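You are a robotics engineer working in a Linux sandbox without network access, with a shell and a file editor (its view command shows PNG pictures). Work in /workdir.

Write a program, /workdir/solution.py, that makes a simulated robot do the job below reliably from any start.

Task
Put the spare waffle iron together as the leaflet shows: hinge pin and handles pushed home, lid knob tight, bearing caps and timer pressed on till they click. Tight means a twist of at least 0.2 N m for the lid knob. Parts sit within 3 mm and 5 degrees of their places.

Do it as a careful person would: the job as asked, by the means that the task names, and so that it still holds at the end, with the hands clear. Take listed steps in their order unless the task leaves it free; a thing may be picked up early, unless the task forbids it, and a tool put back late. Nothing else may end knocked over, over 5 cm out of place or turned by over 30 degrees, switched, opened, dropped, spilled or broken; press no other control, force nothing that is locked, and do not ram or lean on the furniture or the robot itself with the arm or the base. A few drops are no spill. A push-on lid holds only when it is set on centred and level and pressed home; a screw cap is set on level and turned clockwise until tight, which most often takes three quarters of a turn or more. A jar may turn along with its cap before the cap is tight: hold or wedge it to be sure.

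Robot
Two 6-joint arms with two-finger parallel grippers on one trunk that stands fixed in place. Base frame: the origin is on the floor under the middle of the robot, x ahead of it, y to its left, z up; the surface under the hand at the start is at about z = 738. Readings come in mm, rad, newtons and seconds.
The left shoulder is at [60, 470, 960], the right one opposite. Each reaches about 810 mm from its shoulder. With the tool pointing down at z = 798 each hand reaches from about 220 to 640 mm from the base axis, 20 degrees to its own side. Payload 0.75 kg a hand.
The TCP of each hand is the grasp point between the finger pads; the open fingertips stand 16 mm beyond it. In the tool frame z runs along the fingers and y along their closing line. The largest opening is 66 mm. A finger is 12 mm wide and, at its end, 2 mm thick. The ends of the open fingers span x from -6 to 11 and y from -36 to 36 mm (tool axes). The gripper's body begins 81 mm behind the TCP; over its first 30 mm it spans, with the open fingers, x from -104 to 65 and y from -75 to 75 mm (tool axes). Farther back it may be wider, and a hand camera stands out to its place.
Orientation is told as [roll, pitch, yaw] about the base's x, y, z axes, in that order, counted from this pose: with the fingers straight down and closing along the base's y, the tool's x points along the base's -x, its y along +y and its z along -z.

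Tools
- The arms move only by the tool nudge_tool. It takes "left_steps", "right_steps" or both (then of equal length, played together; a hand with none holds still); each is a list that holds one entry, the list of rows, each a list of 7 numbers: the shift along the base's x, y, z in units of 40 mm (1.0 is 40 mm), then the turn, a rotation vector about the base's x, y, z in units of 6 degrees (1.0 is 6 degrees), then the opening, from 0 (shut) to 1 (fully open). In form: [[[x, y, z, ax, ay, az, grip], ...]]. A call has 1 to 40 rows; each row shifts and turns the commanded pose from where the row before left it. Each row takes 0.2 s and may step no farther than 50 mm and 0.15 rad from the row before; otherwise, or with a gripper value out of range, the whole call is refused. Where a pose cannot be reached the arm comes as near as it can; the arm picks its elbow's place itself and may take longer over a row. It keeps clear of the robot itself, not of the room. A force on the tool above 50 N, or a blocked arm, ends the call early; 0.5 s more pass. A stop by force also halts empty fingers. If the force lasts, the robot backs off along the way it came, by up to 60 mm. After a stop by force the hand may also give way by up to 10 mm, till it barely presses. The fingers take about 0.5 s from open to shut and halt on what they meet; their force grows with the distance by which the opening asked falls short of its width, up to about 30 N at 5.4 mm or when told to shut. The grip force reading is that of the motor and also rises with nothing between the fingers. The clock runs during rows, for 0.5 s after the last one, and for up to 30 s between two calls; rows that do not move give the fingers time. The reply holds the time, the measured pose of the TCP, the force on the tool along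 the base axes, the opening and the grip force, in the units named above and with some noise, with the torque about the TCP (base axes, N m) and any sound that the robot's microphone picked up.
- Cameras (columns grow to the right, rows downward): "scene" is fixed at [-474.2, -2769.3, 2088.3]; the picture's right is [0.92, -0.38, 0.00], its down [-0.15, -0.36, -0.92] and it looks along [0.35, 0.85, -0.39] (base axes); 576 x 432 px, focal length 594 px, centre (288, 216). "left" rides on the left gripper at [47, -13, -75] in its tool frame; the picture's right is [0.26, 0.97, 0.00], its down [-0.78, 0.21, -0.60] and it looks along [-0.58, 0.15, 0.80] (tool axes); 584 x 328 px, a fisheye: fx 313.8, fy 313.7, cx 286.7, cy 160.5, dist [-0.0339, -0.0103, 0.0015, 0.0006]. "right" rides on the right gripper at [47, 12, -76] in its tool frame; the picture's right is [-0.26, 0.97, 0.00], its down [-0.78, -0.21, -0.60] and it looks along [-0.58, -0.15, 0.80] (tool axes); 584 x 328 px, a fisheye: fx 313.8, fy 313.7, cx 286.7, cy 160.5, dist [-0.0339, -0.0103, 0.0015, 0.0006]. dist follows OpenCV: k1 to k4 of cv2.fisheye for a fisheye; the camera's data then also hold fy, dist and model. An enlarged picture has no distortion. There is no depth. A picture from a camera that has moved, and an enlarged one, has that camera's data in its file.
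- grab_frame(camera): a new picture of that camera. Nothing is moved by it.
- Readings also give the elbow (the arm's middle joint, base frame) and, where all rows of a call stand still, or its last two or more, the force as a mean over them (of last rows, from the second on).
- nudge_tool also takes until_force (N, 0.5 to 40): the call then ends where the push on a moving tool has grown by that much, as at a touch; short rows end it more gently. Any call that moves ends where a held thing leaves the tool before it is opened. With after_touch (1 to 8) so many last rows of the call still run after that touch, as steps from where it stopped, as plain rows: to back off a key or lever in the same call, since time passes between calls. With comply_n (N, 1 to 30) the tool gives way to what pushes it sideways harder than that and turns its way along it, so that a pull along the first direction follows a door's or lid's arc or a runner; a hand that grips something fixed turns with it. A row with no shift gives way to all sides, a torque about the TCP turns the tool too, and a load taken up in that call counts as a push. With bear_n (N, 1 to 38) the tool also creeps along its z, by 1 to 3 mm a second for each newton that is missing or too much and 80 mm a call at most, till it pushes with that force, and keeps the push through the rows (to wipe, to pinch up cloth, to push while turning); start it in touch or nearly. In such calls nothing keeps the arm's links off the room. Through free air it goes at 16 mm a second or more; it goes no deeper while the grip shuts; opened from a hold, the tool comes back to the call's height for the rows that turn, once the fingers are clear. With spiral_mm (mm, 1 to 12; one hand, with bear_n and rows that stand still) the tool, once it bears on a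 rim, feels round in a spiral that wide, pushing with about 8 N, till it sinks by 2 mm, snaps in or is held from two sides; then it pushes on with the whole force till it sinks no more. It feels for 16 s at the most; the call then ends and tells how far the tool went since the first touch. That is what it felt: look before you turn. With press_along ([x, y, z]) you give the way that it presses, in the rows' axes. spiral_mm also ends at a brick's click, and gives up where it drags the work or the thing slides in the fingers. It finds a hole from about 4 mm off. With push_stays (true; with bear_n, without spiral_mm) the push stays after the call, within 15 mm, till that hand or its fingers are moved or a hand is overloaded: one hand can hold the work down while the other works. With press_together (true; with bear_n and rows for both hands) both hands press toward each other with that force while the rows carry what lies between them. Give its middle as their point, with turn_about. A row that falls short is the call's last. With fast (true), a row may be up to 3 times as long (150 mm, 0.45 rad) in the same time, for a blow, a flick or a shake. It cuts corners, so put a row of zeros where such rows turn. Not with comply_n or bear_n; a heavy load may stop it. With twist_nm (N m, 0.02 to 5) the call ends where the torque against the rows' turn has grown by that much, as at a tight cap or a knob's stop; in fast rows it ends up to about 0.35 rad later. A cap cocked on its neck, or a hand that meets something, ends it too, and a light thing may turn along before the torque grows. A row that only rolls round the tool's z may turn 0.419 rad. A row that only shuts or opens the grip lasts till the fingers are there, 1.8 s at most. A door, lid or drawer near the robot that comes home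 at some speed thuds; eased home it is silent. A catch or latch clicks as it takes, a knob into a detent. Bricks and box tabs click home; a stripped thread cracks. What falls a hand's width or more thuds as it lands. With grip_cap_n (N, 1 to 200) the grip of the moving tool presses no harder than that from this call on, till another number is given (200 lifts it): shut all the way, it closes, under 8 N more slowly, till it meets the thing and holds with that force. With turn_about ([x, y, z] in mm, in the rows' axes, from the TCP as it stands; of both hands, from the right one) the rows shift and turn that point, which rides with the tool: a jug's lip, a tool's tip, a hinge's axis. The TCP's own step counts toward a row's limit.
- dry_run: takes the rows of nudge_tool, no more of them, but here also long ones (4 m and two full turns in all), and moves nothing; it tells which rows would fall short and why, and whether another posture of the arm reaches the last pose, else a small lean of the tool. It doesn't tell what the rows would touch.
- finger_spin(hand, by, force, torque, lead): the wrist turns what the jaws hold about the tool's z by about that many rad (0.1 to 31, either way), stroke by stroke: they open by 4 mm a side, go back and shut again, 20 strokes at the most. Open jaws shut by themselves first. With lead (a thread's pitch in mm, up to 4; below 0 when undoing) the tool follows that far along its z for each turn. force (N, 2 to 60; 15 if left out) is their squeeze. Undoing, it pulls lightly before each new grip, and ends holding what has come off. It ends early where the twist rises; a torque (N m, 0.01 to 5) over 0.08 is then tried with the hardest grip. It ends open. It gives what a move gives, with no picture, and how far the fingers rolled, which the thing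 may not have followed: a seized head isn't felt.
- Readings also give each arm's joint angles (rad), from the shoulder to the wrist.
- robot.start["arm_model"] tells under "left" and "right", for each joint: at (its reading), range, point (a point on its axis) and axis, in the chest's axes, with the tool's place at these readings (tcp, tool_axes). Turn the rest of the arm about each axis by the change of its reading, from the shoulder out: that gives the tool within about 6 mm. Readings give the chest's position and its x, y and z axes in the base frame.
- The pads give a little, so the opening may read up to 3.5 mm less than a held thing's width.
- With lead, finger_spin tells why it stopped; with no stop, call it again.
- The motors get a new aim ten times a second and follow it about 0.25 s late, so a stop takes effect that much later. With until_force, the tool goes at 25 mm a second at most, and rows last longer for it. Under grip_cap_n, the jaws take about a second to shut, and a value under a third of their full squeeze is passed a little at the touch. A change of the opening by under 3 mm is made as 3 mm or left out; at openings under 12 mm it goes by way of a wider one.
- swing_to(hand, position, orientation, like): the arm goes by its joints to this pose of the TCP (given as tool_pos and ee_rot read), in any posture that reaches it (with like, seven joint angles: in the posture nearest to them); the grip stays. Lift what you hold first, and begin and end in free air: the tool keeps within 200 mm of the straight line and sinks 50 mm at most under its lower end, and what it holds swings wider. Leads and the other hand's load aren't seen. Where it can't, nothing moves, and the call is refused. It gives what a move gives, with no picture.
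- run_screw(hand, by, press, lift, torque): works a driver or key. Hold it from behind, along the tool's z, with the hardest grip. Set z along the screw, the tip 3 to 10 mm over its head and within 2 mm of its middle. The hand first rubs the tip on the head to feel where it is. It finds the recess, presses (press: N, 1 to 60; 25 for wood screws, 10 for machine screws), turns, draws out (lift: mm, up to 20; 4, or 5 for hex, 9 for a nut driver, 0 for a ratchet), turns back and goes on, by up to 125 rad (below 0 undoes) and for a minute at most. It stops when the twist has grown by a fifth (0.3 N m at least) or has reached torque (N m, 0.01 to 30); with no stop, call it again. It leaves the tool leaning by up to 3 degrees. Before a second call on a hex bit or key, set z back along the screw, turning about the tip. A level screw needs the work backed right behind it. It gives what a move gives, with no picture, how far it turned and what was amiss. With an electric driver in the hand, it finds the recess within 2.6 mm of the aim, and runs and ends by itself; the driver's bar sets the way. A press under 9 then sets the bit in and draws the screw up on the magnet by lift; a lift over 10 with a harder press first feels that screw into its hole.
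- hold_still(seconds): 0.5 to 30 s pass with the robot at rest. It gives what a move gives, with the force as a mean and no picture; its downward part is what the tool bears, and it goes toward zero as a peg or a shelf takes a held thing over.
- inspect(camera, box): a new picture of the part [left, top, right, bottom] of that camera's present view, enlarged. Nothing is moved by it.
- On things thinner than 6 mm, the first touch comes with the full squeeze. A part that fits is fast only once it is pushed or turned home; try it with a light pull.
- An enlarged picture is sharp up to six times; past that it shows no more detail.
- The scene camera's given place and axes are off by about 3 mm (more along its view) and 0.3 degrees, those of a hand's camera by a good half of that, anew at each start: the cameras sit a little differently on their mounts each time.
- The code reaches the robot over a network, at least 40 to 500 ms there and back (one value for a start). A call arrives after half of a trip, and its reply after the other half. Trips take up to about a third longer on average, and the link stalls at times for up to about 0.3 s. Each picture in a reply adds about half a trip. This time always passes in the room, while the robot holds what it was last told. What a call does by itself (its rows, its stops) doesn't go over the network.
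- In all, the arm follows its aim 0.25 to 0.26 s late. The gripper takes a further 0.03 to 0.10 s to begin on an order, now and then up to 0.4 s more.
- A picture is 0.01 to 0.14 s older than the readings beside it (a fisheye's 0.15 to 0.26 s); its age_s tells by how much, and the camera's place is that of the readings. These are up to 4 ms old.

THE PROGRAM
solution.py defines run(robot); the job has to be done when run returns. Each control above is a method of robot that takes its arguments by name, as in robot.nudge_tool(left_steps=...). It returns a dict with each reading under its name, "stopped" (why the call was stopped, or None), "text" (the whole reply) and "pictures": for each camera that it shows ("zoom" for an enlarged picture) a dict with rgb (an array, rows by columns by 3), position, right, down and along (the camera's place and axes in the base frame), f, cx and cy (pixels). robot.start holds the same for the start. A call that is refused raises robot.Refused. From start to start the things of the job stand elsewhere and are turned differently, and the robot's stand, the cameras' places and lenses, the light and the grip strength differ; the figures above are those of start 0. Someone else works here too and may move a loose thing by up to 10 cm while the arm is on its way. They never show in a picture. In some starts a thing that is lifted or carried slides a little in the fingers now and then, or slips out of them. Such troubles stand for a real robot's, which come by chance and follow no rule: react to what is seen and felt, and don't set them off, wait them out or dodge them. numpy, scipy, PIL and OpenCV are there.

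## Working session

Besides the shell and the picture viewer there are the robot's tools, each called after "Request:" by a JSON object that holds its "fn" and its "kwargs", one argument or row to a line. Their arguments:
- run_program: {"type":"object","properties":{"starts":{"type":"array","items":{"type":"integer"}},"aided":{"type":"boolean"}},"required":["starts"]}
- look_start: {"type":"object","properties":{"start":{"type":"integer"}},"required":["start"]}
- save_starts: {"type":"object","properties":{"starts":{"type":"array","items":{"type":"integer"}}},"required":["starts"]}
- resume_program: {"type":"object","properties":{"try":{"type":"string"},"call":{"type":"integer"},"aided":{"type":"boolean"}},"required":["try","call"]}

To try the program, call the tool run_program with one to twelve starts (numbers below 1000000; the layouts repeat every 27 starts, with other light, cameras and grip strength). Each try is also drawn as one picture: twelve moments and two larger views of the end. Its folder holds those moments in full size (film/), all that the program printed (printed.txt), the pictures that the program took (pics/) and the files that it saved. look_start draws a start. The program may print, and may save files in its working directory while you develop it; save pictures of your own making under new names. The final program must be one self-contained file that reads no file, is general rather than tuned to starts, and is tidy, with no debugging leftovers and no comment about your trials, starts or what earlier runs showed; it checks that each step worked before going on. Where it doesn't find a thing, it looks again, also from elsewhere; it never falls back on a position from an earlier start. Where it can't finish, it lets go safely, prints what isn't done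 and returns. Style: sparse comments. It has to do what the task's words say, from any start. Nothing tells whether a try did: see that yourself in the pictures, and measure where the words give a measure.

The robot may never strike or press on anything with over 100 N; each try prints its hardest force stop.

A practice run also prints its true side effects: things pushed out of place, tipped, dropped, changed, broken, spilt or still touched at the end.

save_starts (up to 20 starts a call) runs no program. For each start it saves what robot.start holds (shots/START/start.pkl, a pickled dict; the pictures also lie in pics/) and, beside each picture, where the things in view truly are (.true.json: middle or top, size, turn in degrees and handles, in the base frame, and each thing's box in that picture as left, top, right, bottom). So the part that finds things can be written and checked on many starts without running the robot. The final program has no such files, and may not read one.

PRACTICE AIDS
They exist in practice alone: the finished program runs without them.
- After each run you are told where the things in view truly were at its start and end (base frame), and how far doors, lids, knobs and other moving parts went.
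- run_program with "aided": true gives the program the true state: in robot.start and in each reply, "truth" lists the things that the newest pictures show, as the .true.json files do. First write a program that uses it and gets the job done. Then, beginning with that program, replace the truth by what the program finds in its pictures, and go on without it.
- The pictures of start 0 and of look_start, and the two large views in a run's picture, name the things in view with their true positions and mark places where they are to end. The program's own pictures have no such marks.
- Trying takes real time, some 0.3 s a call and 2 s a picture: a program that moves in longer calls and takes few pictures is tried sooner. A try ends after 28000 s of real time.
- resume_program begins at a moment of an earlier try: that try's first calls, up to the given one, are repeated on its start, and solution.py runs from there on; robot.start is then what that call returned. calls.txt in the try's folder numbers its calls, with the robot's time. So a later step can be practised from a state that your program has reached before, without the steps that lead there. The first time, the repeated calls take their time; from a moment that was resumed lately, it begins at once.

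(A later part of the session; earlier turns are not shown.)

```bash
cd /workdir && cat src/a_core.py src/b_shape.py src/c_edge.py
```

```text
import cv2
import numpy as np
from scipy.spatial import ConvexHull, cKDTree
from scipy.spatial.transform import Rotation

DEG = np.pi / 180
EX, EY, EZ = np.eye(3)
SIDE = {"left": 1.0, "right": -1.0}
DOWN = np.diag([-1.0, 1.0, -1.0])
UPPER, UPPER_LEAN, FORE, HAND = 305.94, 0.1974, 300.0, 199.8
Q_LOW = np.array([-3.054, -1.815, 0.035, -3.054, -1.832, -3.054])
Q_HIGH = np.array([3.054, 1.221, 3.106, 3.054, 2.199, 3.054])


def vec(*a):
    return np.array(a, float)


def unit(v):
    v = np.asarray(v, float)
    return v / max(np.linalg.norm(v), 1e-12)


def wrap(a, period=2 * np.pi):
    return (a + period / 2) % period - period / 2


def rot(v):
    return cv2.Rodrigues(np.asarray(v, float).reshape(3, 1))[0]


def rotvec(R):
    return Rotation.from_matrix(R).as_rotvec()


def rx(a):
    c, s = np.cos(a), np.sin(a)
    return np.array([[1, 0, 0], [0, c, -s], [0, s, c]])


def ry(a):
    c, s = np.cos(a), np.sin(a)
    return np.array([[c, 0, s], [0, 1, 0], [-s, 0, c]])


def rz(a):
    c, s = np.cos(a), np.sin(a)
    return np.array([[c, -s, 0], [s, c, 0], [0, 0, 1]])


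def pose(p=(0, 0, 0), R=None):
    T = np.eye(4)
    T[:3, 3] = p
    if R is not None:
        T[:3, :3] = R
    return T


def flat(x, y, z, yaw=0.0):
    return pose((x, y, z), rz(yaw))


def inv(T):
    return pose(-T[:3, :3].T @ T[:3, 3], T[:3, :3].T)


def apply(T, P):
    return np.asarray(P, float) @ T[:3, :3].T + T[:3, 3]


def shifted(T, d):
    return pose(T[:3, 3] + d, T[:3, :3])


def yaw_of(T):
    return np.arctan2(T[1, 0] - T[0, 1], T[0, 0] + T[1, 1])


def gap(A, B):
    return np.linalg.norm(A[:3, 3] - B[:3, 3]), np.linalg.norm(rotvec(A[:3, :3] @ B[:3, :3].T))


def blend(A, B, t):
    turn = rotvec(B[:3, :3] @ A[:3, :3].T)
    return pose(A[:3, 3] + t * (B[:3, 3] - A[:3, 3]), rot(t * turn) @ A[:3, :3])


def skew(w):
    return np.array([[0, -w[2], w[1]], [w[2], 0, -w[0]], [-w[1], w[0], 0]])


def screw(x):
    """The pose that a twist (shift, turn) leads to."""
    K = skew(x[3:])
    return pose((np.eye(3) + K / 2 + K @ K / 6) @ x[:3], rot(x[3:]))


def unscrew(T):
    w = rotvec(T[:3, :3])
    K = skew(w)
    return np.r_[np.linalg.solve(np.eye(3) + K / 2 + K @ K / 6, T[:3, 3]), w]


def adjoint(T):
    R = T[:3, :3]
    return np.block([[R, skew(T[:3, 3]) @ R], [np.zeros((3, 3)), R]])


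def spread(x, y, z, roll, pitch, yaw):
    """A covariance from deviations in mm and degrees."""
    return np.diag(vec(x, y, z, roll * DEG, pitch * DEG, yaw * DEG) ** 2)


def shoulder(hand):
    return vec(60, 470 * SIDE[hand], 960)


def outreach(hand, T):
    return np.linalg.norm((T[:3, 3] - shoulder(hand))[:2])


def arm_points(hand, q):
    """Elbow, wrist and tool pose for six joint angles."""
    s = SIDE[hand]
    base = rz(-s * q[0])
    elbow = shoulder(hand) + base @ ry(q[1] + UPPER_LEAN)[:, 2] * UPPER
    R = base @ ry(q[1] + q[2])
    wrist = elbow + R[:, 2] * FORE
    R = R @ rz(-s * q[3]) @ ry(q[4]) @ rz(-s * q[5])
    return elbow, wrist, pose(wrist + R[:, 2] * HAND, R)


def forward(hand, q):
    return arm_points(hand, q)[2]


def arm_axes(hand, q):
    """Each joint's axis and a point on it, and the tool pose."""
    s = SIDE[hand]
    elbow, wrist, T = arm_points(hand, q)
    across = rz(-s * q[0])[:, 1]
    fore = (wrist - elbow) / FORE
    axes = np.array([-s * EZ, across, across, -s * fore, rot(-s * q[3] * fore) @ across, -s * T[:3, 2]])
    return axes, np.array([shoulder(hand), shoulder(hand), elbow, wrist, wrist, wrist]), T


def torques(hand, q, force, at=(0, 0, 0)):
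    """Joint torques (N m) from a force on a point of the tool."""
    axes, points, T = arm_axes(hand, q)
    return np.cross(axes, apply(T, at) - points) @ force / 1000


def weight_torques(hand, q):
    axes, points, T = arm_axes(hand, q)
    centres = np.array([(points[1] + points[2]) / 2, (points[2] + points[3]) / 2, apply(T, (0, 0, -120))])
    lever = np.cross(axes[:, None], centres[None] - points[:, None])[..., 2]
    return -(lever * (np.arange(6)[:, None] <= [1, 2, 5])) @ vec(8, 8, 9) / 1000


def joints_for(hand, T, margin=0.0):
    """Joint angles with the elbow up and the wrist bent down, or None."""
    s = SIDE[hand]
    w = T[:3, 3] - HAND * T[:3, 2] - shoulder(hand)
    d = np.linalg.norm(w)
    if not 120 < d < UPPER + FORE - 0.5:
        return None
    yaw = np.arctan2(w[1], w[0])
    aim = np.arctan2(np.hypot(w[0], w[1]), w[2])
    upper = aim - np.arccos((UPPER ** 2 + d * d - FORE ** 2) / (2 * UPPER * d))
    fore = aim + np.arccos((FORE ** 2 + d * d - UPPER ** 2) / (2 * FORE * d))
    M = (rz(yaw) @ ry(fore)).T @ T[:3, :3]
    q = vec(-s * yaw, upper - UPPER_LEAN, fore - upper + UPPER_LEAN, -s * np.arctan2(M[1, 2], M[0, 2]),
            np.arccos(np.clip(M[2, 2], -1, 1)), -s * np.arctan2(M[2, 1], -M[2, 0]))
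    if np.any(q < Q_LOW + margin) or np.any(q > Q_HIGH - margin):
        return None
    return q


class Camera:
    def __init__(self, pic):
        self.rgb = pic.get("rgb")
        R = np.array([pic["right"], pic["down"], pic["along"]], float).T
        u, _, v = np.linalg.svd(R)
        self.T = pose(pic["position"], u @ v)
        self.f = vec(pic["f"], pic.get("fy", pic["f"]))
        self.c = vec(pic["cx"], pic["cy"])
        self.dist = np.array(pic["dist"], float) if pic.get("model") == "fisheye" else None

    def _bend(self, th):
        t = th * th
        k = self.dist
        return th * (1 + t * (k[0] + t * (k[1] + t * (k[2] + t * k[3]))))

    def pixels(self, P):
        """Pixels of points given in the camera's own axes."""
        if self.dist is None:
            return P[..., :2] / np.maximum(P[..., 2:], 1e-3) * self.f + self.c
        r = np.maximum(np.hypot(P[..., 0], P[..., 1]), 1e-9)
        scale = self._bend(np.minimum(np.arctan2(r, P[..., 2]), 1.5)) / r
        return P[..., :2] * scale[..., None] * self.f + self.c

    def project(self, P):
        return self.pixels(apply(inv(self.T), P))

    def rays(self, uv):
        m = (np.asarray(uv, float) - self.c) / self.f
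        if self.dist is not None:
            r = np.maximum(np.linalg.norm(m, axis=-1), 1e-9)
            th = r.copy()
            for _ in range(6):
                th = th + (r - self._bend(th))
            m = m * (np.tan(np.minimum(th, 1.5)) / r)[..., None]
        d = np.concatenate([m, np.ones(m.shape[:-1] + (1,))], -1) @ self.T[:3, :3].T
        return d / np.linalg.norm(d, axis=-1, keepdims=True)

    def on_level(self, uv, z):
        d = self.rays(uv)
        return self.T[:3, 3] + d * ((z - self.T[2, 3]) / d[..., 2])[..., None]


# ---------------------------------------------------------------- shapes

CREASE, SOFT, INNER = 0, 1, 2
AXES = {"z": np.eye(3), "x": np.array([EY, EZ, EX]).T, "y": np.array([EZ, EX, EY]).T}


class Convex:
    """Half spaces n.p <= d, cut by a cylinder (centre, axis, radius) if one is given."""

    def __init__(self, n, d, tube=None):
        self.n, self.d, self.tube = np.array(n, float), np.array(d, float), tube

    def span(self, P, V, grow):
        den = V @ self.n.T
        den[np.abs(den) < 1e-9] = 1e-9
        t = (self.d + grow - P @ self.n.T) / den
        near = np.where(den < 0, t, -1e9).max(1)
        far = np.where(den > 0, t, 1e9).min(1)
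        if self.tube:
            centre, axis, radius = self.tube
            p = P - centre
            p = p - np.outer(p @ axis, axis)
            v = V - np.outer(V @ axis, axis)
            a, b = (v * v).sum(1) + 1e-12, (p * v).sum(1)
            disc = b * b - a * ((p * p).sum(1) - (radius + grow) ** 2)
            root = np.sqrt(np.maximum(disc, 0))
            near = np.where(disc > 0, np.maximum(near, (-b - root) / a), 1e9)
            far = np.minimum(far, (-b + root) / a)
        return near, far


def cuboid(x, y, z):
    return Convex(np.vstack([-np.eye(3), np.eye(3)]), [-x[0], -y[0], -z[0], x[1], y[1], z[1]])


def drum(radius, ends, centre=(0, 0), axis="z"):
    M = AXES[axis]
    return Convex([-M[:, 2], M[:, 2]], [-ends[0], ends[1]], (M @ vec(*centre, 0), M[:, 2], radius))


def hull(points):
    planes = np.unique(ConvexHull(points).equations.round(4), axis=0)
    return Convex(planes[:, :3], -planes[:, 3])


def pm(a, middle=0.0):
    return middle - a, middle + a


class Shape:
    """Sampled edges of a part, and the solids that hide them."""

    def __init__(self, step):
        self.step, self.rows, self.solids = step, [], []

    def add(self, P, D, A, B, kind, r, weight):
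        n = len(P)
        self.rows.append(np.hstack([np.broadcast_to(np.asarray(v, float), (n, 3)) for v in (P, D, A, B)]
                                   + [np.tile([kind, r, weight], (n, 1))]))

    def count(self, length):
        return max(2, int(length / self.step))

    def line(self, p, q, a, b, kind=CREASE, r=0.0, weight=1.0):
        p, q, a, b = vec(*p), vec(*q), unit(a), unit(b)
        n = self.count(np.linalg.norm(q - p))
        P = p + np.outer((np.arange(n) + 1) / (n + 1), q - p) - r * (a + b) / (1 + a @ b)
        self.add(P, unit(q - p), a, b, kind, r, weight)

    def ring(self, radius, level, a, b, kind=CREASE, r=0.0, centre=(0, 0), axis="z", keep=None, weight=1.0):
        """A circular edge; a and b are the (radial, axial) normals of its two faces."""
        a, b, M = unit(a), unit(b), AXES[axis]
        n = max(20, self.count(2 * np.pi * radius))
        t = np.arange(n) * 2 * np.pi / n
        out = np.stack([np.cos(t), np.sin(t), 0 * t], 1)
        inset = r * (a + b) / (1 + a @ b)
        P = (out * (radius - inset[0]) + vec(*centre, level - inset[1])) @ M.T
        D, A, B = np.cross(EZ, out) @ M.T, (out * a[0] + EZ * a[1]) @ M.T, (out * b[0] + EZ * b[1]) @ M.T
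        k = np.ones(n, bool) if keep is None else keep(out @ M.T)
        self.add(P[k], D[k], A[k], B[k], kind, r, weight)

    def rod(self, radius, ends, centre=(0, 0), axis="z", solid=True):
        M = AXES[axis]
        n = self.count(ends[1] - ends[0])
        P = np.array([M @ vec(*centre, h) for h in np.linspace(*ends, n + 2)[1:-1]])
        sides = [M[:, 0], M[:, 1], -M[:, 0], -M[:, 1]]
        for i in range(4):
            self.add(P, M[:, 2], sides[i], sides[i - 1], SOFT, radius, 1.0)
        if solid:
            self.solid(drum(radius, ends, centre, axis))

    def prism(self, outline, ends, axis="z", r=0.0, caps=(CREASE, CREASE), sides=True, skip=(), weight=1.0):
        """Edges of an extruded outline; anticlockwise for a body, clockwise for a hole."""
        M, outline = AXES[axis], np.array(outline, float)
        along = np.roll(outline, -1, 0) - outline
        normals = [M @ unit((d[1], -d[0], 0)) for d in along]
        for i, p in enumerate(outline):
            if i not in skip:
                for level, sign, kind in zip(ends, (-1, 1), caps):
                    if kind is not None:
                        face = M[:, 2] * (-sign if kind == INNER else sign)
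                        self.line(M @ vec(*p, level), M @ vec(*(p + along[i]), level), normals[i], face, kind,
                                  r if kind != INNER else 0, weight)
            if sides and i not in skip and (i - 1) % len(outline) not in skip:
                convex = along[i - 1][0] * along[i][1] - along[i - 1][1] * along[i][0] > 0
                self.line(M @ vec(*p, ends[0]), M @ vec(*p, ends[1]), normals[i - 1], normals[i],
                          CREASE if convex else INNER, r if convex else 0, weight)

    def box(self, x, y, z, solid=True, **how):
        self.prism(rectangle(x, y), z, **how)
        if solid:
            self.solid(cuboid(x, y, z), r=how.get("r", 0.0))

    def patch(self, x, y, z, weight=1.0):
        corners = rectangle(x, y)
        for i in range(4):
            self.line((*corners[i - 1], z), (*corners[i], z), EZ, EZ, INNER, weight=weight)

    def solid(self, body, hole=None, r=0.0):
        self.solids.append((body, hole, 0.25 + 0.45 * r))

    def done(self):
        E = np.vstack(self.rows)
        self.P, self.D, self.A, self.B = E[:, 0:3], E[:, 3:6], E[:, 6:9], E[:, 9:12]
        self.kind, self.r, self.weight = E[:, 12:].T
        self.middle = (self.P.min(0) + self.P.max(0)) / 2
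        self.size = np.linalg.norm(self.P - self.middle, axis=1).max()
        return self

    def skin(self, step):
        """Points all over the surface."""
        found = [self.P]
        for M in AXES.values():
            low, high = (self.P @ M).min(0) - 3, (self.P @ M).max(0) + 3
            u, v = np.meshgrid(np.arange(low[0], high[0], step), np.arange(low[1], high[1], step))
            P = np.stack([u.ravel(), v.ravel(), np.zeros(u.size)], 1) @ M.T
            V = np.tile(M[:, 2], (len(P), 1))
            for body, hole, _ in self.solids:
                near, far = body.span(P, V, 0)
                first, last = (far, far) if hole is None else hole.span(P, V, 0)
                first, last = np.where(first < last, [first, last], far)
                for a, b in ((near, np.minimum(first, far)), (np.maximum(last, near), far)):
                    found += [(P + t[:, None] * V)[a < b - 0.01] for t in (a, b)]
        return thinned(np.vstack(found), step)

    def facing(self, eye):
        """Places of the edge samples as seen from eye, which of them face it, and which are outline."""
        v = eye - self.P
        v /= np.linalg.norm(v, axis=1, keepdims=True)
        a, b = (self.A * v).sum(1), (self.B * v).sum(1)
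        outline = (a > 0) != (b > 0)
        n = np.where(outline[:, None], self.A * np.abs(b)[:, None] + self.B * np.abs(a)[:, None], self.A + self.B)
        X = self.P + n * (self.r / np.maximum(np.linalg.norm(n, axis=1), 1e-9))[:, None]
        seen = np.where(self.kind == CREASE, (a > 0) | (b > 0),
                        np.where(self.kind == SOFT, outline, (a > 0.05) & (b > 0.05)))
        return X, seen, outline

    def hides(self, X, eye, grow=None):
        V = eye - X
        length = np.linalg.norm(V, axis=1)
        V = V / length[:, None]
        hidden = np.zeros(len(X), bool)
        for body, hole, slack in self.solids:
            g = -slack if grow is None else grow
            near, far = body.span(X, V, g)
            near, far = np.maximum(near, 0), np.minimum(far, length)
            hit = near < far
            if hole is not None and hit.any():
                first, last = hole.span(X, V, -g)
                hit &= (near < first) | (far > last)
            hidden |= hit
        return hidden


def thinned(P, step):
    return P[np.unique(np.round(P / step), axis=0, return_index=True)[1]]


def rectangle(x, y):
    return [(x[0], y[0]), (x[1], y[0]), (x[1], y[1]), (x[0], y[1])]


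# ---------------------------------------------------------------- edges in pictures

BINS = 8


class View:
    """A picture made ready for the search for edges."""

    def __init__(self, pic):
        self.cam = Camera(pic)
        self.rgb = self.cam.rgb
        self.size = vec(*self.rgb.shape[1::-1])
        self.img = cv2.GaussianBlur(((self.rgb.astype(np.float32) + 6) / 256) ** 0.8 * 256, (0, 0), 0.8)
        self.free = np.ones(self.rgb.shape[:2], bool)
        grey = self.img.mean(2)
        grain = np.abs(cv2.Laplacian(grey, -1))[self.rgb.max(2) < 250]
        self.floor = max(0.5, 0.9 * float(np.median(grain))) if grain.size else 0.5
        self.maps = {}

    def inside(self, uv):
        ok = ((uv > 2) & (uv < self.size - 3)).all(-1)
        at = np.where(ok[..., None], uv + 0.5, 0).astype(int)
        return ok & self.free[at[..., 1], at[..., 0]]

    def edge_maps(self, spread):
        """For each direction, how near a sharp edge of that direction lies, less the clutter there."""
        if not self.maps:
            soft = cv2.GaussianBlur(self.img, (0, 0), 0.7)
            gx, gy = cv2.Sobel(soft, -1, 1, 0) / 8, cv2.Sobel(soft, -1, 0, 1) / 8
            xx, yy, xy = (gx * gx).sum(2), (gy * gy).sum(2), (gx * gy).sum(2)
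            angle = 0.5 * np.arctan2(2 * xy, xx - yy)
            g = np.sqrt(xx + yy)
            v, u = np.indices(g.shape, np.float32)
            du, dv = np.cos(angle), np.sin(angle)
            beside = {k: cv2.remap(g, u + k * du, v + k * dv, cv2.INTER_LINEAR) for k in (-4, -1, 1, 4)}
            sharp = g - 0.5 * (beside[-4] + beside[4])
            ridge = (g >= beside[-1]) & (g > beside[1]) & (sharp > self.floor) & (sharp > 0.3 * g) & self.free
            self.ridges = [ridge & (np.abs(wrap(angle - k * np.pi / BINS, np.pi)) < 0.3) for k in range(BINS)]
        if spread not in self.maps:
            near = []
            for ridge in self.ridges:
                ridge = ridge.astype(np.float32)
                lines = (ridge > 0) & (cv2.boxFilter(ridge, -1, (7, 7), normalize=False) > 3.5)
                d = cv2.distanceTransform((~lines).astype(np.uint8), cv2.DIST_L2, 3)
                near.append(np.exp(-0.5 * (np.minimum(d, 99) / spread) ** 2))
            near = np.array(near)
            self.maps[spread] = (near - 0.6 * np.roll(near, BINS // 2, 0)) * self.free
        return self.maps[spread]

    def profiles(self, uv, normal, reach):
        """Offsets and strengths of the sharp edges across each sample."""
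        k = np.arange(-reach - 5, reach + 6, dtype=np.float32)
        along = np.stack([normal[:, 1], -normal[:, 0]], 1)
        line = uv[:, None] + k[None, :, None] * normal[:, None]
        cut = 0
        for d in (-2.2, -0.75, 0.75, 2.2):
            m = (line + d * along[:, None]).astype(np.float32)
            cut = cut + cv2.remap(self.img, m[..., 0], m[..., 1], cv2.INTER_LINEAR,
                                  borderMode=cv2.BORDER_REPLICATE) / 4
        g = np.linalg.norm(cut[:, 2:] - cut[:, :-2], axis=2) / 2
        low, mid, high = g[:, 3:-5], g[:, 4:-4], g[:, 5:-3]
        sharp = mid - 0.5 * (np.minimum(g[:, :-8], g[:, 1:-7]) + np.minimum(g[:, 8:], g[:, 7:-1]))
        peak = (mid >= high) & (mid > low) & (sharp > self.floor) & (sharp > 0.3 * mid) & self.inside(line[:, 5:-5])
        offset = k[5:-5] + 0.5 * (low - high) / np.minimum(low - 2 * mid + high, -1e-6)
        return offset, np.where(peak, np.minimum(sharp / (6 * self.floor), 1.0), 0.0)


class Trace:
    """The edge samples of one shape that a view shows; C is the shape's pose in the camera."""

    def __init__(self, view, shape, C, others=(), most=400):
        self.view = view
        eye = inv(C)[:3, 3]
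        X, seen, outline = shape.facing(eye)
        P = apply(C, X)
        seen &= (P[:, 2] > 15) & view.inside(view.cam.pixels(P))
        index = np.flatnonzero(seen)
        index = index[~shape.hides(X[index], eye)]
        for other, O in others:
            back = inv(O)
            index = index[~other.hides(apply(back, P[index]), back[:3, 3], 0.3)]
        if len(index) > most:
            index = index[np.linspace(0, len(index) - 1, most).astype(int)]
        uv = view.cam.pixels(P[index])
        t = view.cam.pixels(apply(C, X[index] + 0.1 * shape.D[index])) - uv
        length = np.linalg.norm(t, axis=1) + 1e-9
        self.index, self.X, self.uv, self.outline = index, X[index], uv, outline[index]
        self.normal = np.stack([-t[:, 1], t[:, 0]], 1) / length[:, None]
        self.weight = shape.weight[index] * np.minimum(length * 10 * shape.step / 4, 1.0)
        self.bin = np.round(np.arctan2(self.normal[:, 1], self.normal[:, 0]) / np.pi * BINS).astype(int) % BINS

    def search(self, reach):
        self.offset, self.strength = self.view.profiles(self.uv, self.normal, reach)

    def moved(self, C):
        return ((self.view.cam.pixels(apply(C, self.X)) - self.uv) * self.normal).sum(1)

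    def slopes(self, C):
        """Change of each sample's offset with a shift and a turn of the shape in its own axes."""
        P = apply(C, self.X)
        uv = self.view.cam.pixels(P)
        g = np.stack([((self.view.cam.pixels(P + 0.01 * e) - uv) * self.normal).sum(1) for e in np.eye(3)], 1)
        g = 100 * g @ C[:3, :3]
        return np.hstack([g, np.cross(self.X, g)])

    def pull(self, C, blur):
        """Distance of each sample to the edge that it most likely belongs to, and the trust in that."""
        d = self.offset - self.moved(C)[:, None]
        w = self.strength * np.exp(-0.5 * (d / blur) ** 2)
        total = w.sum(1)
        return (w * d).sum(1) / (total + 1e-9), total / (total + 0.12)
```

```bash
cd /workdir && cat src/d_parts.py src/e_belief.py
```

```text
# ---------------------------------------------------------------- the parts, in mm from the middle of their foot

BOTH = (-1, 1)


def frame_shape(s):
    s.box(pm(170), pm(105), (2, 17.6), r=3)
    s.prism(rectangle(pm(105.5), pm(95.5)), (17.6, 20.5), caps=(INNER, CREASE), sides=False)
    s.prism(rectangle(pm(101.5), pm(91.5))[::-1], (17.6, 20.5), caps=(INNER, CREASE), sides=False)
    s.solid(cuboid(pm(105.5), pm(95.5), (17.6, 20.5)), cuboid(pm(101.5), pm(91.5), (0, 50)))
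    for x in (-150, 150):
        s.box(pm(14.8, x), pm(27.7), (17.6, 104), r=0.8, caps=(INNER, CREASE), solid=False)
        s.solid(cuboid(pm(14.8, x), pm(27.7), (17.6, 104)), cuboid(pm(8.2, x), pm(12.2), (90, 120)), r=1)
        s.prism(rectangle(pm(7, x), pm(11))[::-1], (90, 102.8), caps=(None, CREASE), sides=False)
        s.prism(rectangle(pm(8.2, x), pm(12.2))[::-1], (90, 104), caps=(None, CREASE), sides=False)
    s.patch(pm(22, 140), pm(20, -71.7), 18.1)
    s.ring(4, 19, (1, 0), (0, 1), centre=(-140, -72))


def pan_shape(s):
    for k in BOTH:
        for a, b, out in (((k * 100, -80), (k * 100, 80), k * EX), ((-90, k * 90), (90, k * 90), k * EY)):
            c, d = a - 2 * out[:2], b - 2 * out[:2]
            s.line((*a, 16.3), (*b, 16.3), out, EZ)
            s.line((*c, 16.3), (*d, 16.3), -out, EZ)
            s.line((*a, 0), (*b, 0), out, -EZ, r=3)
            s.line((*c, 2), (*d, 2), -out, EZ, INNER)
        s.box(pm(22), pm(1.5, k * 88.5), (17, 32))
    s.solid(cuboid(pm(100), pm(90), (0, 16.3)), cuboid(pm(98), pm(88), (2, 50)), r=2)


def block_shape(s):
    half = [(19, 12), (19, 38.5), (17.5, 40), (12.9, 40), (11.4, 38.5), (11.4, 28)]
    s.prism(half + [(-y, z) for y, z in half[::-1]], pm(12), "x")
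    s.box(pm(6.5), pm(10.5), (0, 12), caps=(CREASE, None))
    s.solid(cuboid(pm(12), pm(19), (12, 28)))
    for k in BOTH:
        s.solid(hull([(x, k * y, z) for x in pm(12) for y, z in half]))


def knuckle(s, y, z, keep):
    s.rod(9, y, (z, -116), "y")
    for end, k in zip(y, BOTH):
        s.ring(9, end, (1, 0), (0, k), centre=(z, -116), axis="y", keep=keep)
        s.ring(4.6, end, (-1, 0), (0, k), centre=(z, -116), axis="y")


def housing_shape(s):
    for radius, k in ((95, 1), (89.5, -1)):
        s.ring(radius, 26, (k, 0), (0, 1), keep=lambda P: np.abs(P[:, 0]) > 0.19)
    s.ring(95, 0.8, (1, 0), (0, -1), r=3)
    s.ring(88, 4, (-1, 0), (0, 1), INNER)
    s.rod(95, (3, 26), solid=False)
    s.solid(drum(95, (0, 26)), drum(89.5, (4, 99)), r=2)
    s.box((-168, -94), pm(11), (14.3, 26), skip=(1,))
    s.box((94, 180), pm(11), (14.3, 26), skip=(3,))
    s.box((180, 250), pm(7), (15, 25), skip=(3,))
    for k in BOTH:
        for j in BOTH:
            s.line((j * 15.7, k * 88.5, 26), (j * 15.7, k * 93.5, 26), (-j, 0, 0), EZ)
        knuckle(s, pm(5.8, k * 21.8), 40, lambda P: P[:, 2] > -0.6)
        s.box((-121.5, -93), pm(5.5, k * 21.5), (15.5, 25), skip=(1,))


def cap_shape(s):
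    s.box(pm(15.4), pm(24.4), (28, 36.2), r=1.5)
    for k in BOTH:
        s.box(pm(15.5), pm(5.55, k * 18.95), (0, 28), caps=(CREASE, None), solid=False, skip=(1 - k,))
        s.solid(cuboid(pm(15.5), pm(5.55, k * 18.95), (0, 28)), cuboid(pm(12.5), pm(19.5), (-5, 50)))
        for j in BOTH:
            s.line((j * 15.5, k * 13.4, 1), (j * 15.5, k * 13.4, 28), (j, 0, 0), (0, -k, 0))
            s.line((j * 12.5, k * 13.4, 1), (j * 12.5, k * 13.4, 28), (-j, 0, 0), (0, -k, 0))


def handle_shape(s):
    s.prism(rectangle(pm(12), (0, 20)), (-36.8, 29.5), "x")
    s.solid(cuboid((-36.8, 29.5), pm(12), (0, 20)), cuboid((-50, 20), pm(8), pm(6.1, 10)))
    s.box((29.5, 37), pm(12), (0, 20), r=2, skip=(3,))
    s.prism(rectangle(pm(8), pm(6.1, 10))[::-1], (-35.4, 20), "x", caps=(CREASE, None), sides=False)


def eared_shape(s):
    s.ring(87, 25, (1, 0), (0, 1), keep=lambda P: np.abs(P[:, 0]) > 0.16)
    s.ring(81.1, 25, (-1, 0), (0, 1))
    s.ring(87, 0, (1, 0), (0, -1), r=1)
    s.rod(87, (2, 25), solid=False)
    s.solid(drum(87, (0, 25)), drum(81.1, (10, 99)), r=1)
    for k in BOTH:
        s.box(pm(14), pm(14, k * 101), (13.2, 25), skip=(1 - k,))
    for i in range(-3, 4):
        for j in range(-3, 4):
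            if i * i + j * j <= 9:
                s.box(pm(6.15, i * 23), pm(6.15, j * 23), (10, 18), caps=(None, CREASE), sides=False)


def bossed_shape(s):
    s.ring(86.8, 15.2, (1, 0), (0, 1), r=1)
    s.ring(87, 6, (1, 0), (0, -1), r=1)
    s.rod(87, (7, 14), solid=False)
    s.solid(drum(87, (6, 15.2)), r=1.5)
    for radius, foot, top in ((11, 15.4, 37.3), (3.5, 37.4, 57.6)):
        s.rod(radius, (foot, top))
        s.ring(radius, top, (1, 0), (0, 1), r=0.6)
        s.ring(radius, foot, (1, 0), (0, 1), INNER)


def lid_shape(s):
    s.ring(94.4, 0, (1, 0), (0, -1))
    s.rod(95, (0.6, 24.7))
    s.ring(95, 24.7, (1, 0), (1, 1))
    s.ring(84, 34.4, (1, 1), (0.1, 1))
    s.solid(drum(84, (0, 34.4)))
    s.ring(4.5, 35, (-1, 0), (0, 1))
    s.box((40.5, 75), pm(11.7), (35, 46), caps=(None, CREASE))
    s.box((96, 250), pm(7.1), (17, 27), skip=(3,))
    knuckle(s, pm(15), 10, lambda P: P[:, 0] < 0.5)
    s.box((-110.4, -94), pm(15), (8, 19.5), skip=(1,))


def pin_shape(s):
    s.box(pm(10), (-45, -15), (0, 20), r=2)
    s.rod(3.8, (-15, 45), (10, 0), "y")
    s.ring(3.8, 45, (1, 0), (0, 1), centre=(10, 0), axis="y", r=0.5)


def knob_shape(s):
    s.rod(15, (6.2, 18.6))
    s.ring(15, 18.6, (1, 0), (1, 1))
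    s.ring(13.3, 21, (1, 1), (0, 1))
    s.ring(15, 6.2, (1, 0), (1, -1))
    s.solid(drum(13.3, (6, 21)))


def timer_shape(s):
    s.box(pm(24), pm(18), (10, 19.5), r=2)
    s.box(pm(24), pm(18), (0, 10), caps=(CREASE, None))
    s.patch(pm(19), (-1.4, 14.4), 19.7)
    s.ring(4.5, 20.5, (1, 0), (0, 1), centre=(0, -9.4))


class Kind:
    """turns: how many ways round it looks the same (0: any); centre: of its weight; weight: about, in N."""

    def __init__(self, name, draw, step, turns, centre, weight):
        self.name, self.turns, self.centre, self.weight = name, turns, vec(*centre), weight
        self.shape = Shape(step)
        draw(self.shape)
        self.shape.done()
        self.skin = self.shape.skin(3.0)
        self.coarse = thinned(self.skin, 9.0)
        self.field = 2.2 * self.shape.size + 80


FRAME = Kind("frame", frame_shape, 2.5, 1, (0, 0, 20), 12)
PAN = Kind("drip pan", pan_shape, 3, 2, (0, 0, 4), 2.0)
BLOCK = Kind("bearing block", block_shape, 1.5, 2, (0, 0, 21), 0.2)
HOUSING = Kind("housing", housing_shape, 2.5, 1, (8, 0, 12), 5.5)
CAP = Kind("bearing cap", cap_shape, 1.5, 2, (0, 0, 22), 0.2)
HANDLE = Kind("handle", handle_shape, 1.5, 1, (2, 0, 10), 0.2)
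EARED = Kind("eared grid", eared_shape, 3, 2, (0, 0, 10), 2.0)
BOSSED = Kind("bossed grid", bossed_shape, 2.5, 0, (0, 0, 10), 2.0)
LID = Kind("lid", lid_shape, 2.5, 1, (12, 0, 22), 5.5)
PIN = Kind("hinge pin", pin_shape, 1.5, 1, (0, -18, 10), 0.3)
KNOB = Kind("lid knob", knob_shape, 1.5, 0, (0, 0, 12), 0.1)
TIMER = Kind("timer", timer_shape, 1.5, 1, (0, 0, 12), 0.2)


# ---------------------------------------------------------------- what is known, and how well

class Belief:
    """A Kalman filter over the arms' errors, the cameras' mounts and the places of all things."""

    def __init__(self):
        self.P = np.zeros((0, 0))
        self.nodes = []
        self.dice = np.random.RandomState(1)

    def add(self, node, cov):
        node.at = slice(len(self.P), len(self.P) + len(cov))
        self.P = np.pad(self.P, (0, len(cov)))
        self.P[node.at, node.at] = cov
        self.nodes.append(node)

    def fade(self, at, kept, cov):
        self.P[at, :] *= kept
        self.P[:, at] *= kept
        self.P[at, at] += cov

    def relative(self, eye, body):
        """The body's pose in the camera, its slopes against the state, and its covariance."""
        C = inv(eye.pose()) @ body.pose()
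        G = body.slopes() - adjoint(inv(C)) @ eye.slopes()
        return C, G, G @ self.P @ G.T + spread(0.1, 0.1, 0.1, 0.05, 0.05, 0.05)

    def take(self, eye, body, fit):
        C, G, S = self.relative(eye, body)
        PG = self.P @ G.T
        gain = PG @ np.linalg.inv(S)
        dx = gain @ unscrew(inv(C) @ fit.taken)
        goal = C @ screw(G @ dx)
        for _ in range(2):
            for node in self.nodes:
                node.shift(dx[node.at])
            dx = gain @ unscrew(inv(body.pose()) @ eye.pose() @ goal)
        self.P = self.P - PG @ np.linalg.solve(np.eye(6) + fit.H @ S, fit.H) @ PG.T
        self.P = (self.P + self.P.T) / 2


class Body:
    def __init__(self, belief, parent, local, cov, shape=None):
        self.belief, self.parent, self.local, self.shape = belief, parent, local, shape
        belief.add(self, cov)

    def pose(self):
        return self.local if self.parent is None else self.parent.pose() @ self.local

    def slopes(self):
        if self.parent is None:
            G = np.zeros((6, len(self.belief.P)))
        else:
            G = adjoint(inv(self.local)) @ self.parent.slopes()
        G[:, self.at] += np.eye(6)
        return G

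    def shift(self, dx):
        self.local = self.local @ screw(dx)

    def put(self, parent, local, cov):
        self.parent, self.local = parent, local
        self.belief.fade(self.at, 0.0, cov)

    def loosen(self, cov):
        self.belief.fade(self.at, 1.0, cov)


class Fit:
    """The pose C of a shape in a view, from its edges and a prior (C0, S)."""

    def __init__(self, view, shape, C0, S, others=(), start=None):
        self.view, self.shape, self.C0, self.S, self.others = view, shape, C0, S, others
        self.C = C0 if start is None else start
        self.H = np.zeros((6, 6))
        self.match = self.shown = self.strain = 0.0

    def trace(self, most=400):
        return Trace(self.view, self.shape, self.C, self.others, most)

    def guesses(self, dice, count=3):
        """The likeliest poses, by trying many from the prior on the edge maps."""
        t = self.trace(140)
        if len(t.uv) < 12:
            return []
        root = np.linalg.cholesky(self.S)
        P, cam = apply(self.C, t.X), self.view.cam
        flow = np.array([cam.pixels(apply(self.C @ screw(0.01 * e), t.X)) - cam.pixels(P) for e in root.T]) * 100
        reach = np.sqrt(np.mean(((flow * t.normal).sum(2) ** 2).sum(0)))
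        if reach < 1.5:
            return [self.C]
        t.weight /= t.weight.sum()

        def scores(z, blur):
            uv = t.uv.astype(np.float32) + np.tensordot(z.astype(np.float32), flow.astype(np.float32), 1) + 0.5
            u, v = (np.clip(uv[..., k], 0, self.view.size[k] - 1).astype(int) for k in (0, 1))
            return self.view.edge_maps(blur)[t.bin, v, u] @ t.weight - 0.004 * (z * z).sum(1)

        blur = 2 if reach < 5 else 4 if reach < 18 else 7
        z = dice.randn(int(np.clip(60 * reach ** 1.7, 600, 16000)), 6) * 1.3
        z[0] = 0
        score, found = scores(z, blur), []
        across = (flow * t.normal).sum(2)
        metric = (across * t.weight) @ across.T
        jog = np.linalg.cholesky(np.linalg.inv(np.eye(6) + metric / blur ** 2))
        for _ in range(count):
            best = z[score.argmax()]
            score[(((z - best) @ metric) * (z - best)).sum(1) < (1.2 * blur) ** 2] = -9
            for size, fine in ((1.0, blur), (0.6, min(blur, 4)), (0.4, 2), (0.2, 2)):
                near = best + np.vstack([np.zeros(6), dice.randn(300, 6) @ jog.T * size])
                best = near[scores(near, fine).argmax()]
            found.append(self.C @ screw(root @ best))
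        return found

    def refine(self):
        stiff = np.linalg.inv(self.S)
        for reach, blurs in ((8, (2.5, 2.0, 1.6, 1.3)), (4, (1.2, 1.0, 1.0))):
            t = self.trace()
            if len(t.uv) < 12:
                self.match = self.shown = 0.0
                return self
            t.search(reach)
            scale = self.view.cam.f[0] / np.linalg.norm(apply(self.C, t.X), axis=1)
            for blur in blurs:
                d, trust = t.pull(self.C, blur)
                w = trust * t.weight
                w *= min(0.3, 24 / (w.sum() + 1e-9)) / (0.45 ** 2 + (0.22 * scale) ** 2)
                J = t.slopes(self.C)
                self.H = (J.T * w) @ J
                off = unscrew(inv(self.C0) @ self.C)
                self.C = self.C @ screw(np.linalg.solve(self.H + stiff, (J.T * w) @ d - stiff @ off))
        weight = t.weight * np.where(t.outline, 1.0, 0.5)
        self.shown = t.weight.sum()
        self.match = t.pull(self.C, np.maximum(1.0, 0.25 * scale)[:, None])[1] @ weight / weight.sum()
        self.soften(t.X, np.median(scale), stiff)
        return self

    def soften(self, X, scale, stiff):
        """Allows for the errors that all edges of one view share, and for more if the fit is strained."""
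        middle = X.mean(0)
        sight = middle - inv(self.C)[:3, 3]
        radius = max(np.sqrt(((X - middle) ** 2).sum(1).mean()), 5.0)
        error = np.hypot(0.15, 0.25 / scale)
        N = np.diag(np.r_[np.full(3, error), np.full(3, error / radius + 0.03 * DEG)] ** 2)
        N[:3, :3] += np.outer(sight, sight) * (1.3 * error / radius) ** 2
        N = adjoint(pose(middle)) @ N @ adjoint(pose(middle)).T
        H = self.H + 0.01 * stiff
        seen = np.linalg.solve(H, (H + stiff) @ unscrew(inv(self.C0) @ self.C))
        N = N + np.linalg.inv(H)
        self.strain = seen @ np.linalg.solve(N + self.S, seen)
        self.H = np.linalg.inv(N * max(1.0, self.strain / 7))
        self.taken = self.C0 @ screw(np.linalg.solve(self.H + stiff, self.H @ seen))

    def worth(self):
        return self.match - 0.004 * self.strain

    def best(self, dice, count=3):
        fits = [Fit(self.view, self.shape, self.C0, self.S, self.others, C).refine()
                for C in self.guesses(dice, count)]
        return max(fits, key=Fit.worth, default=self)
```

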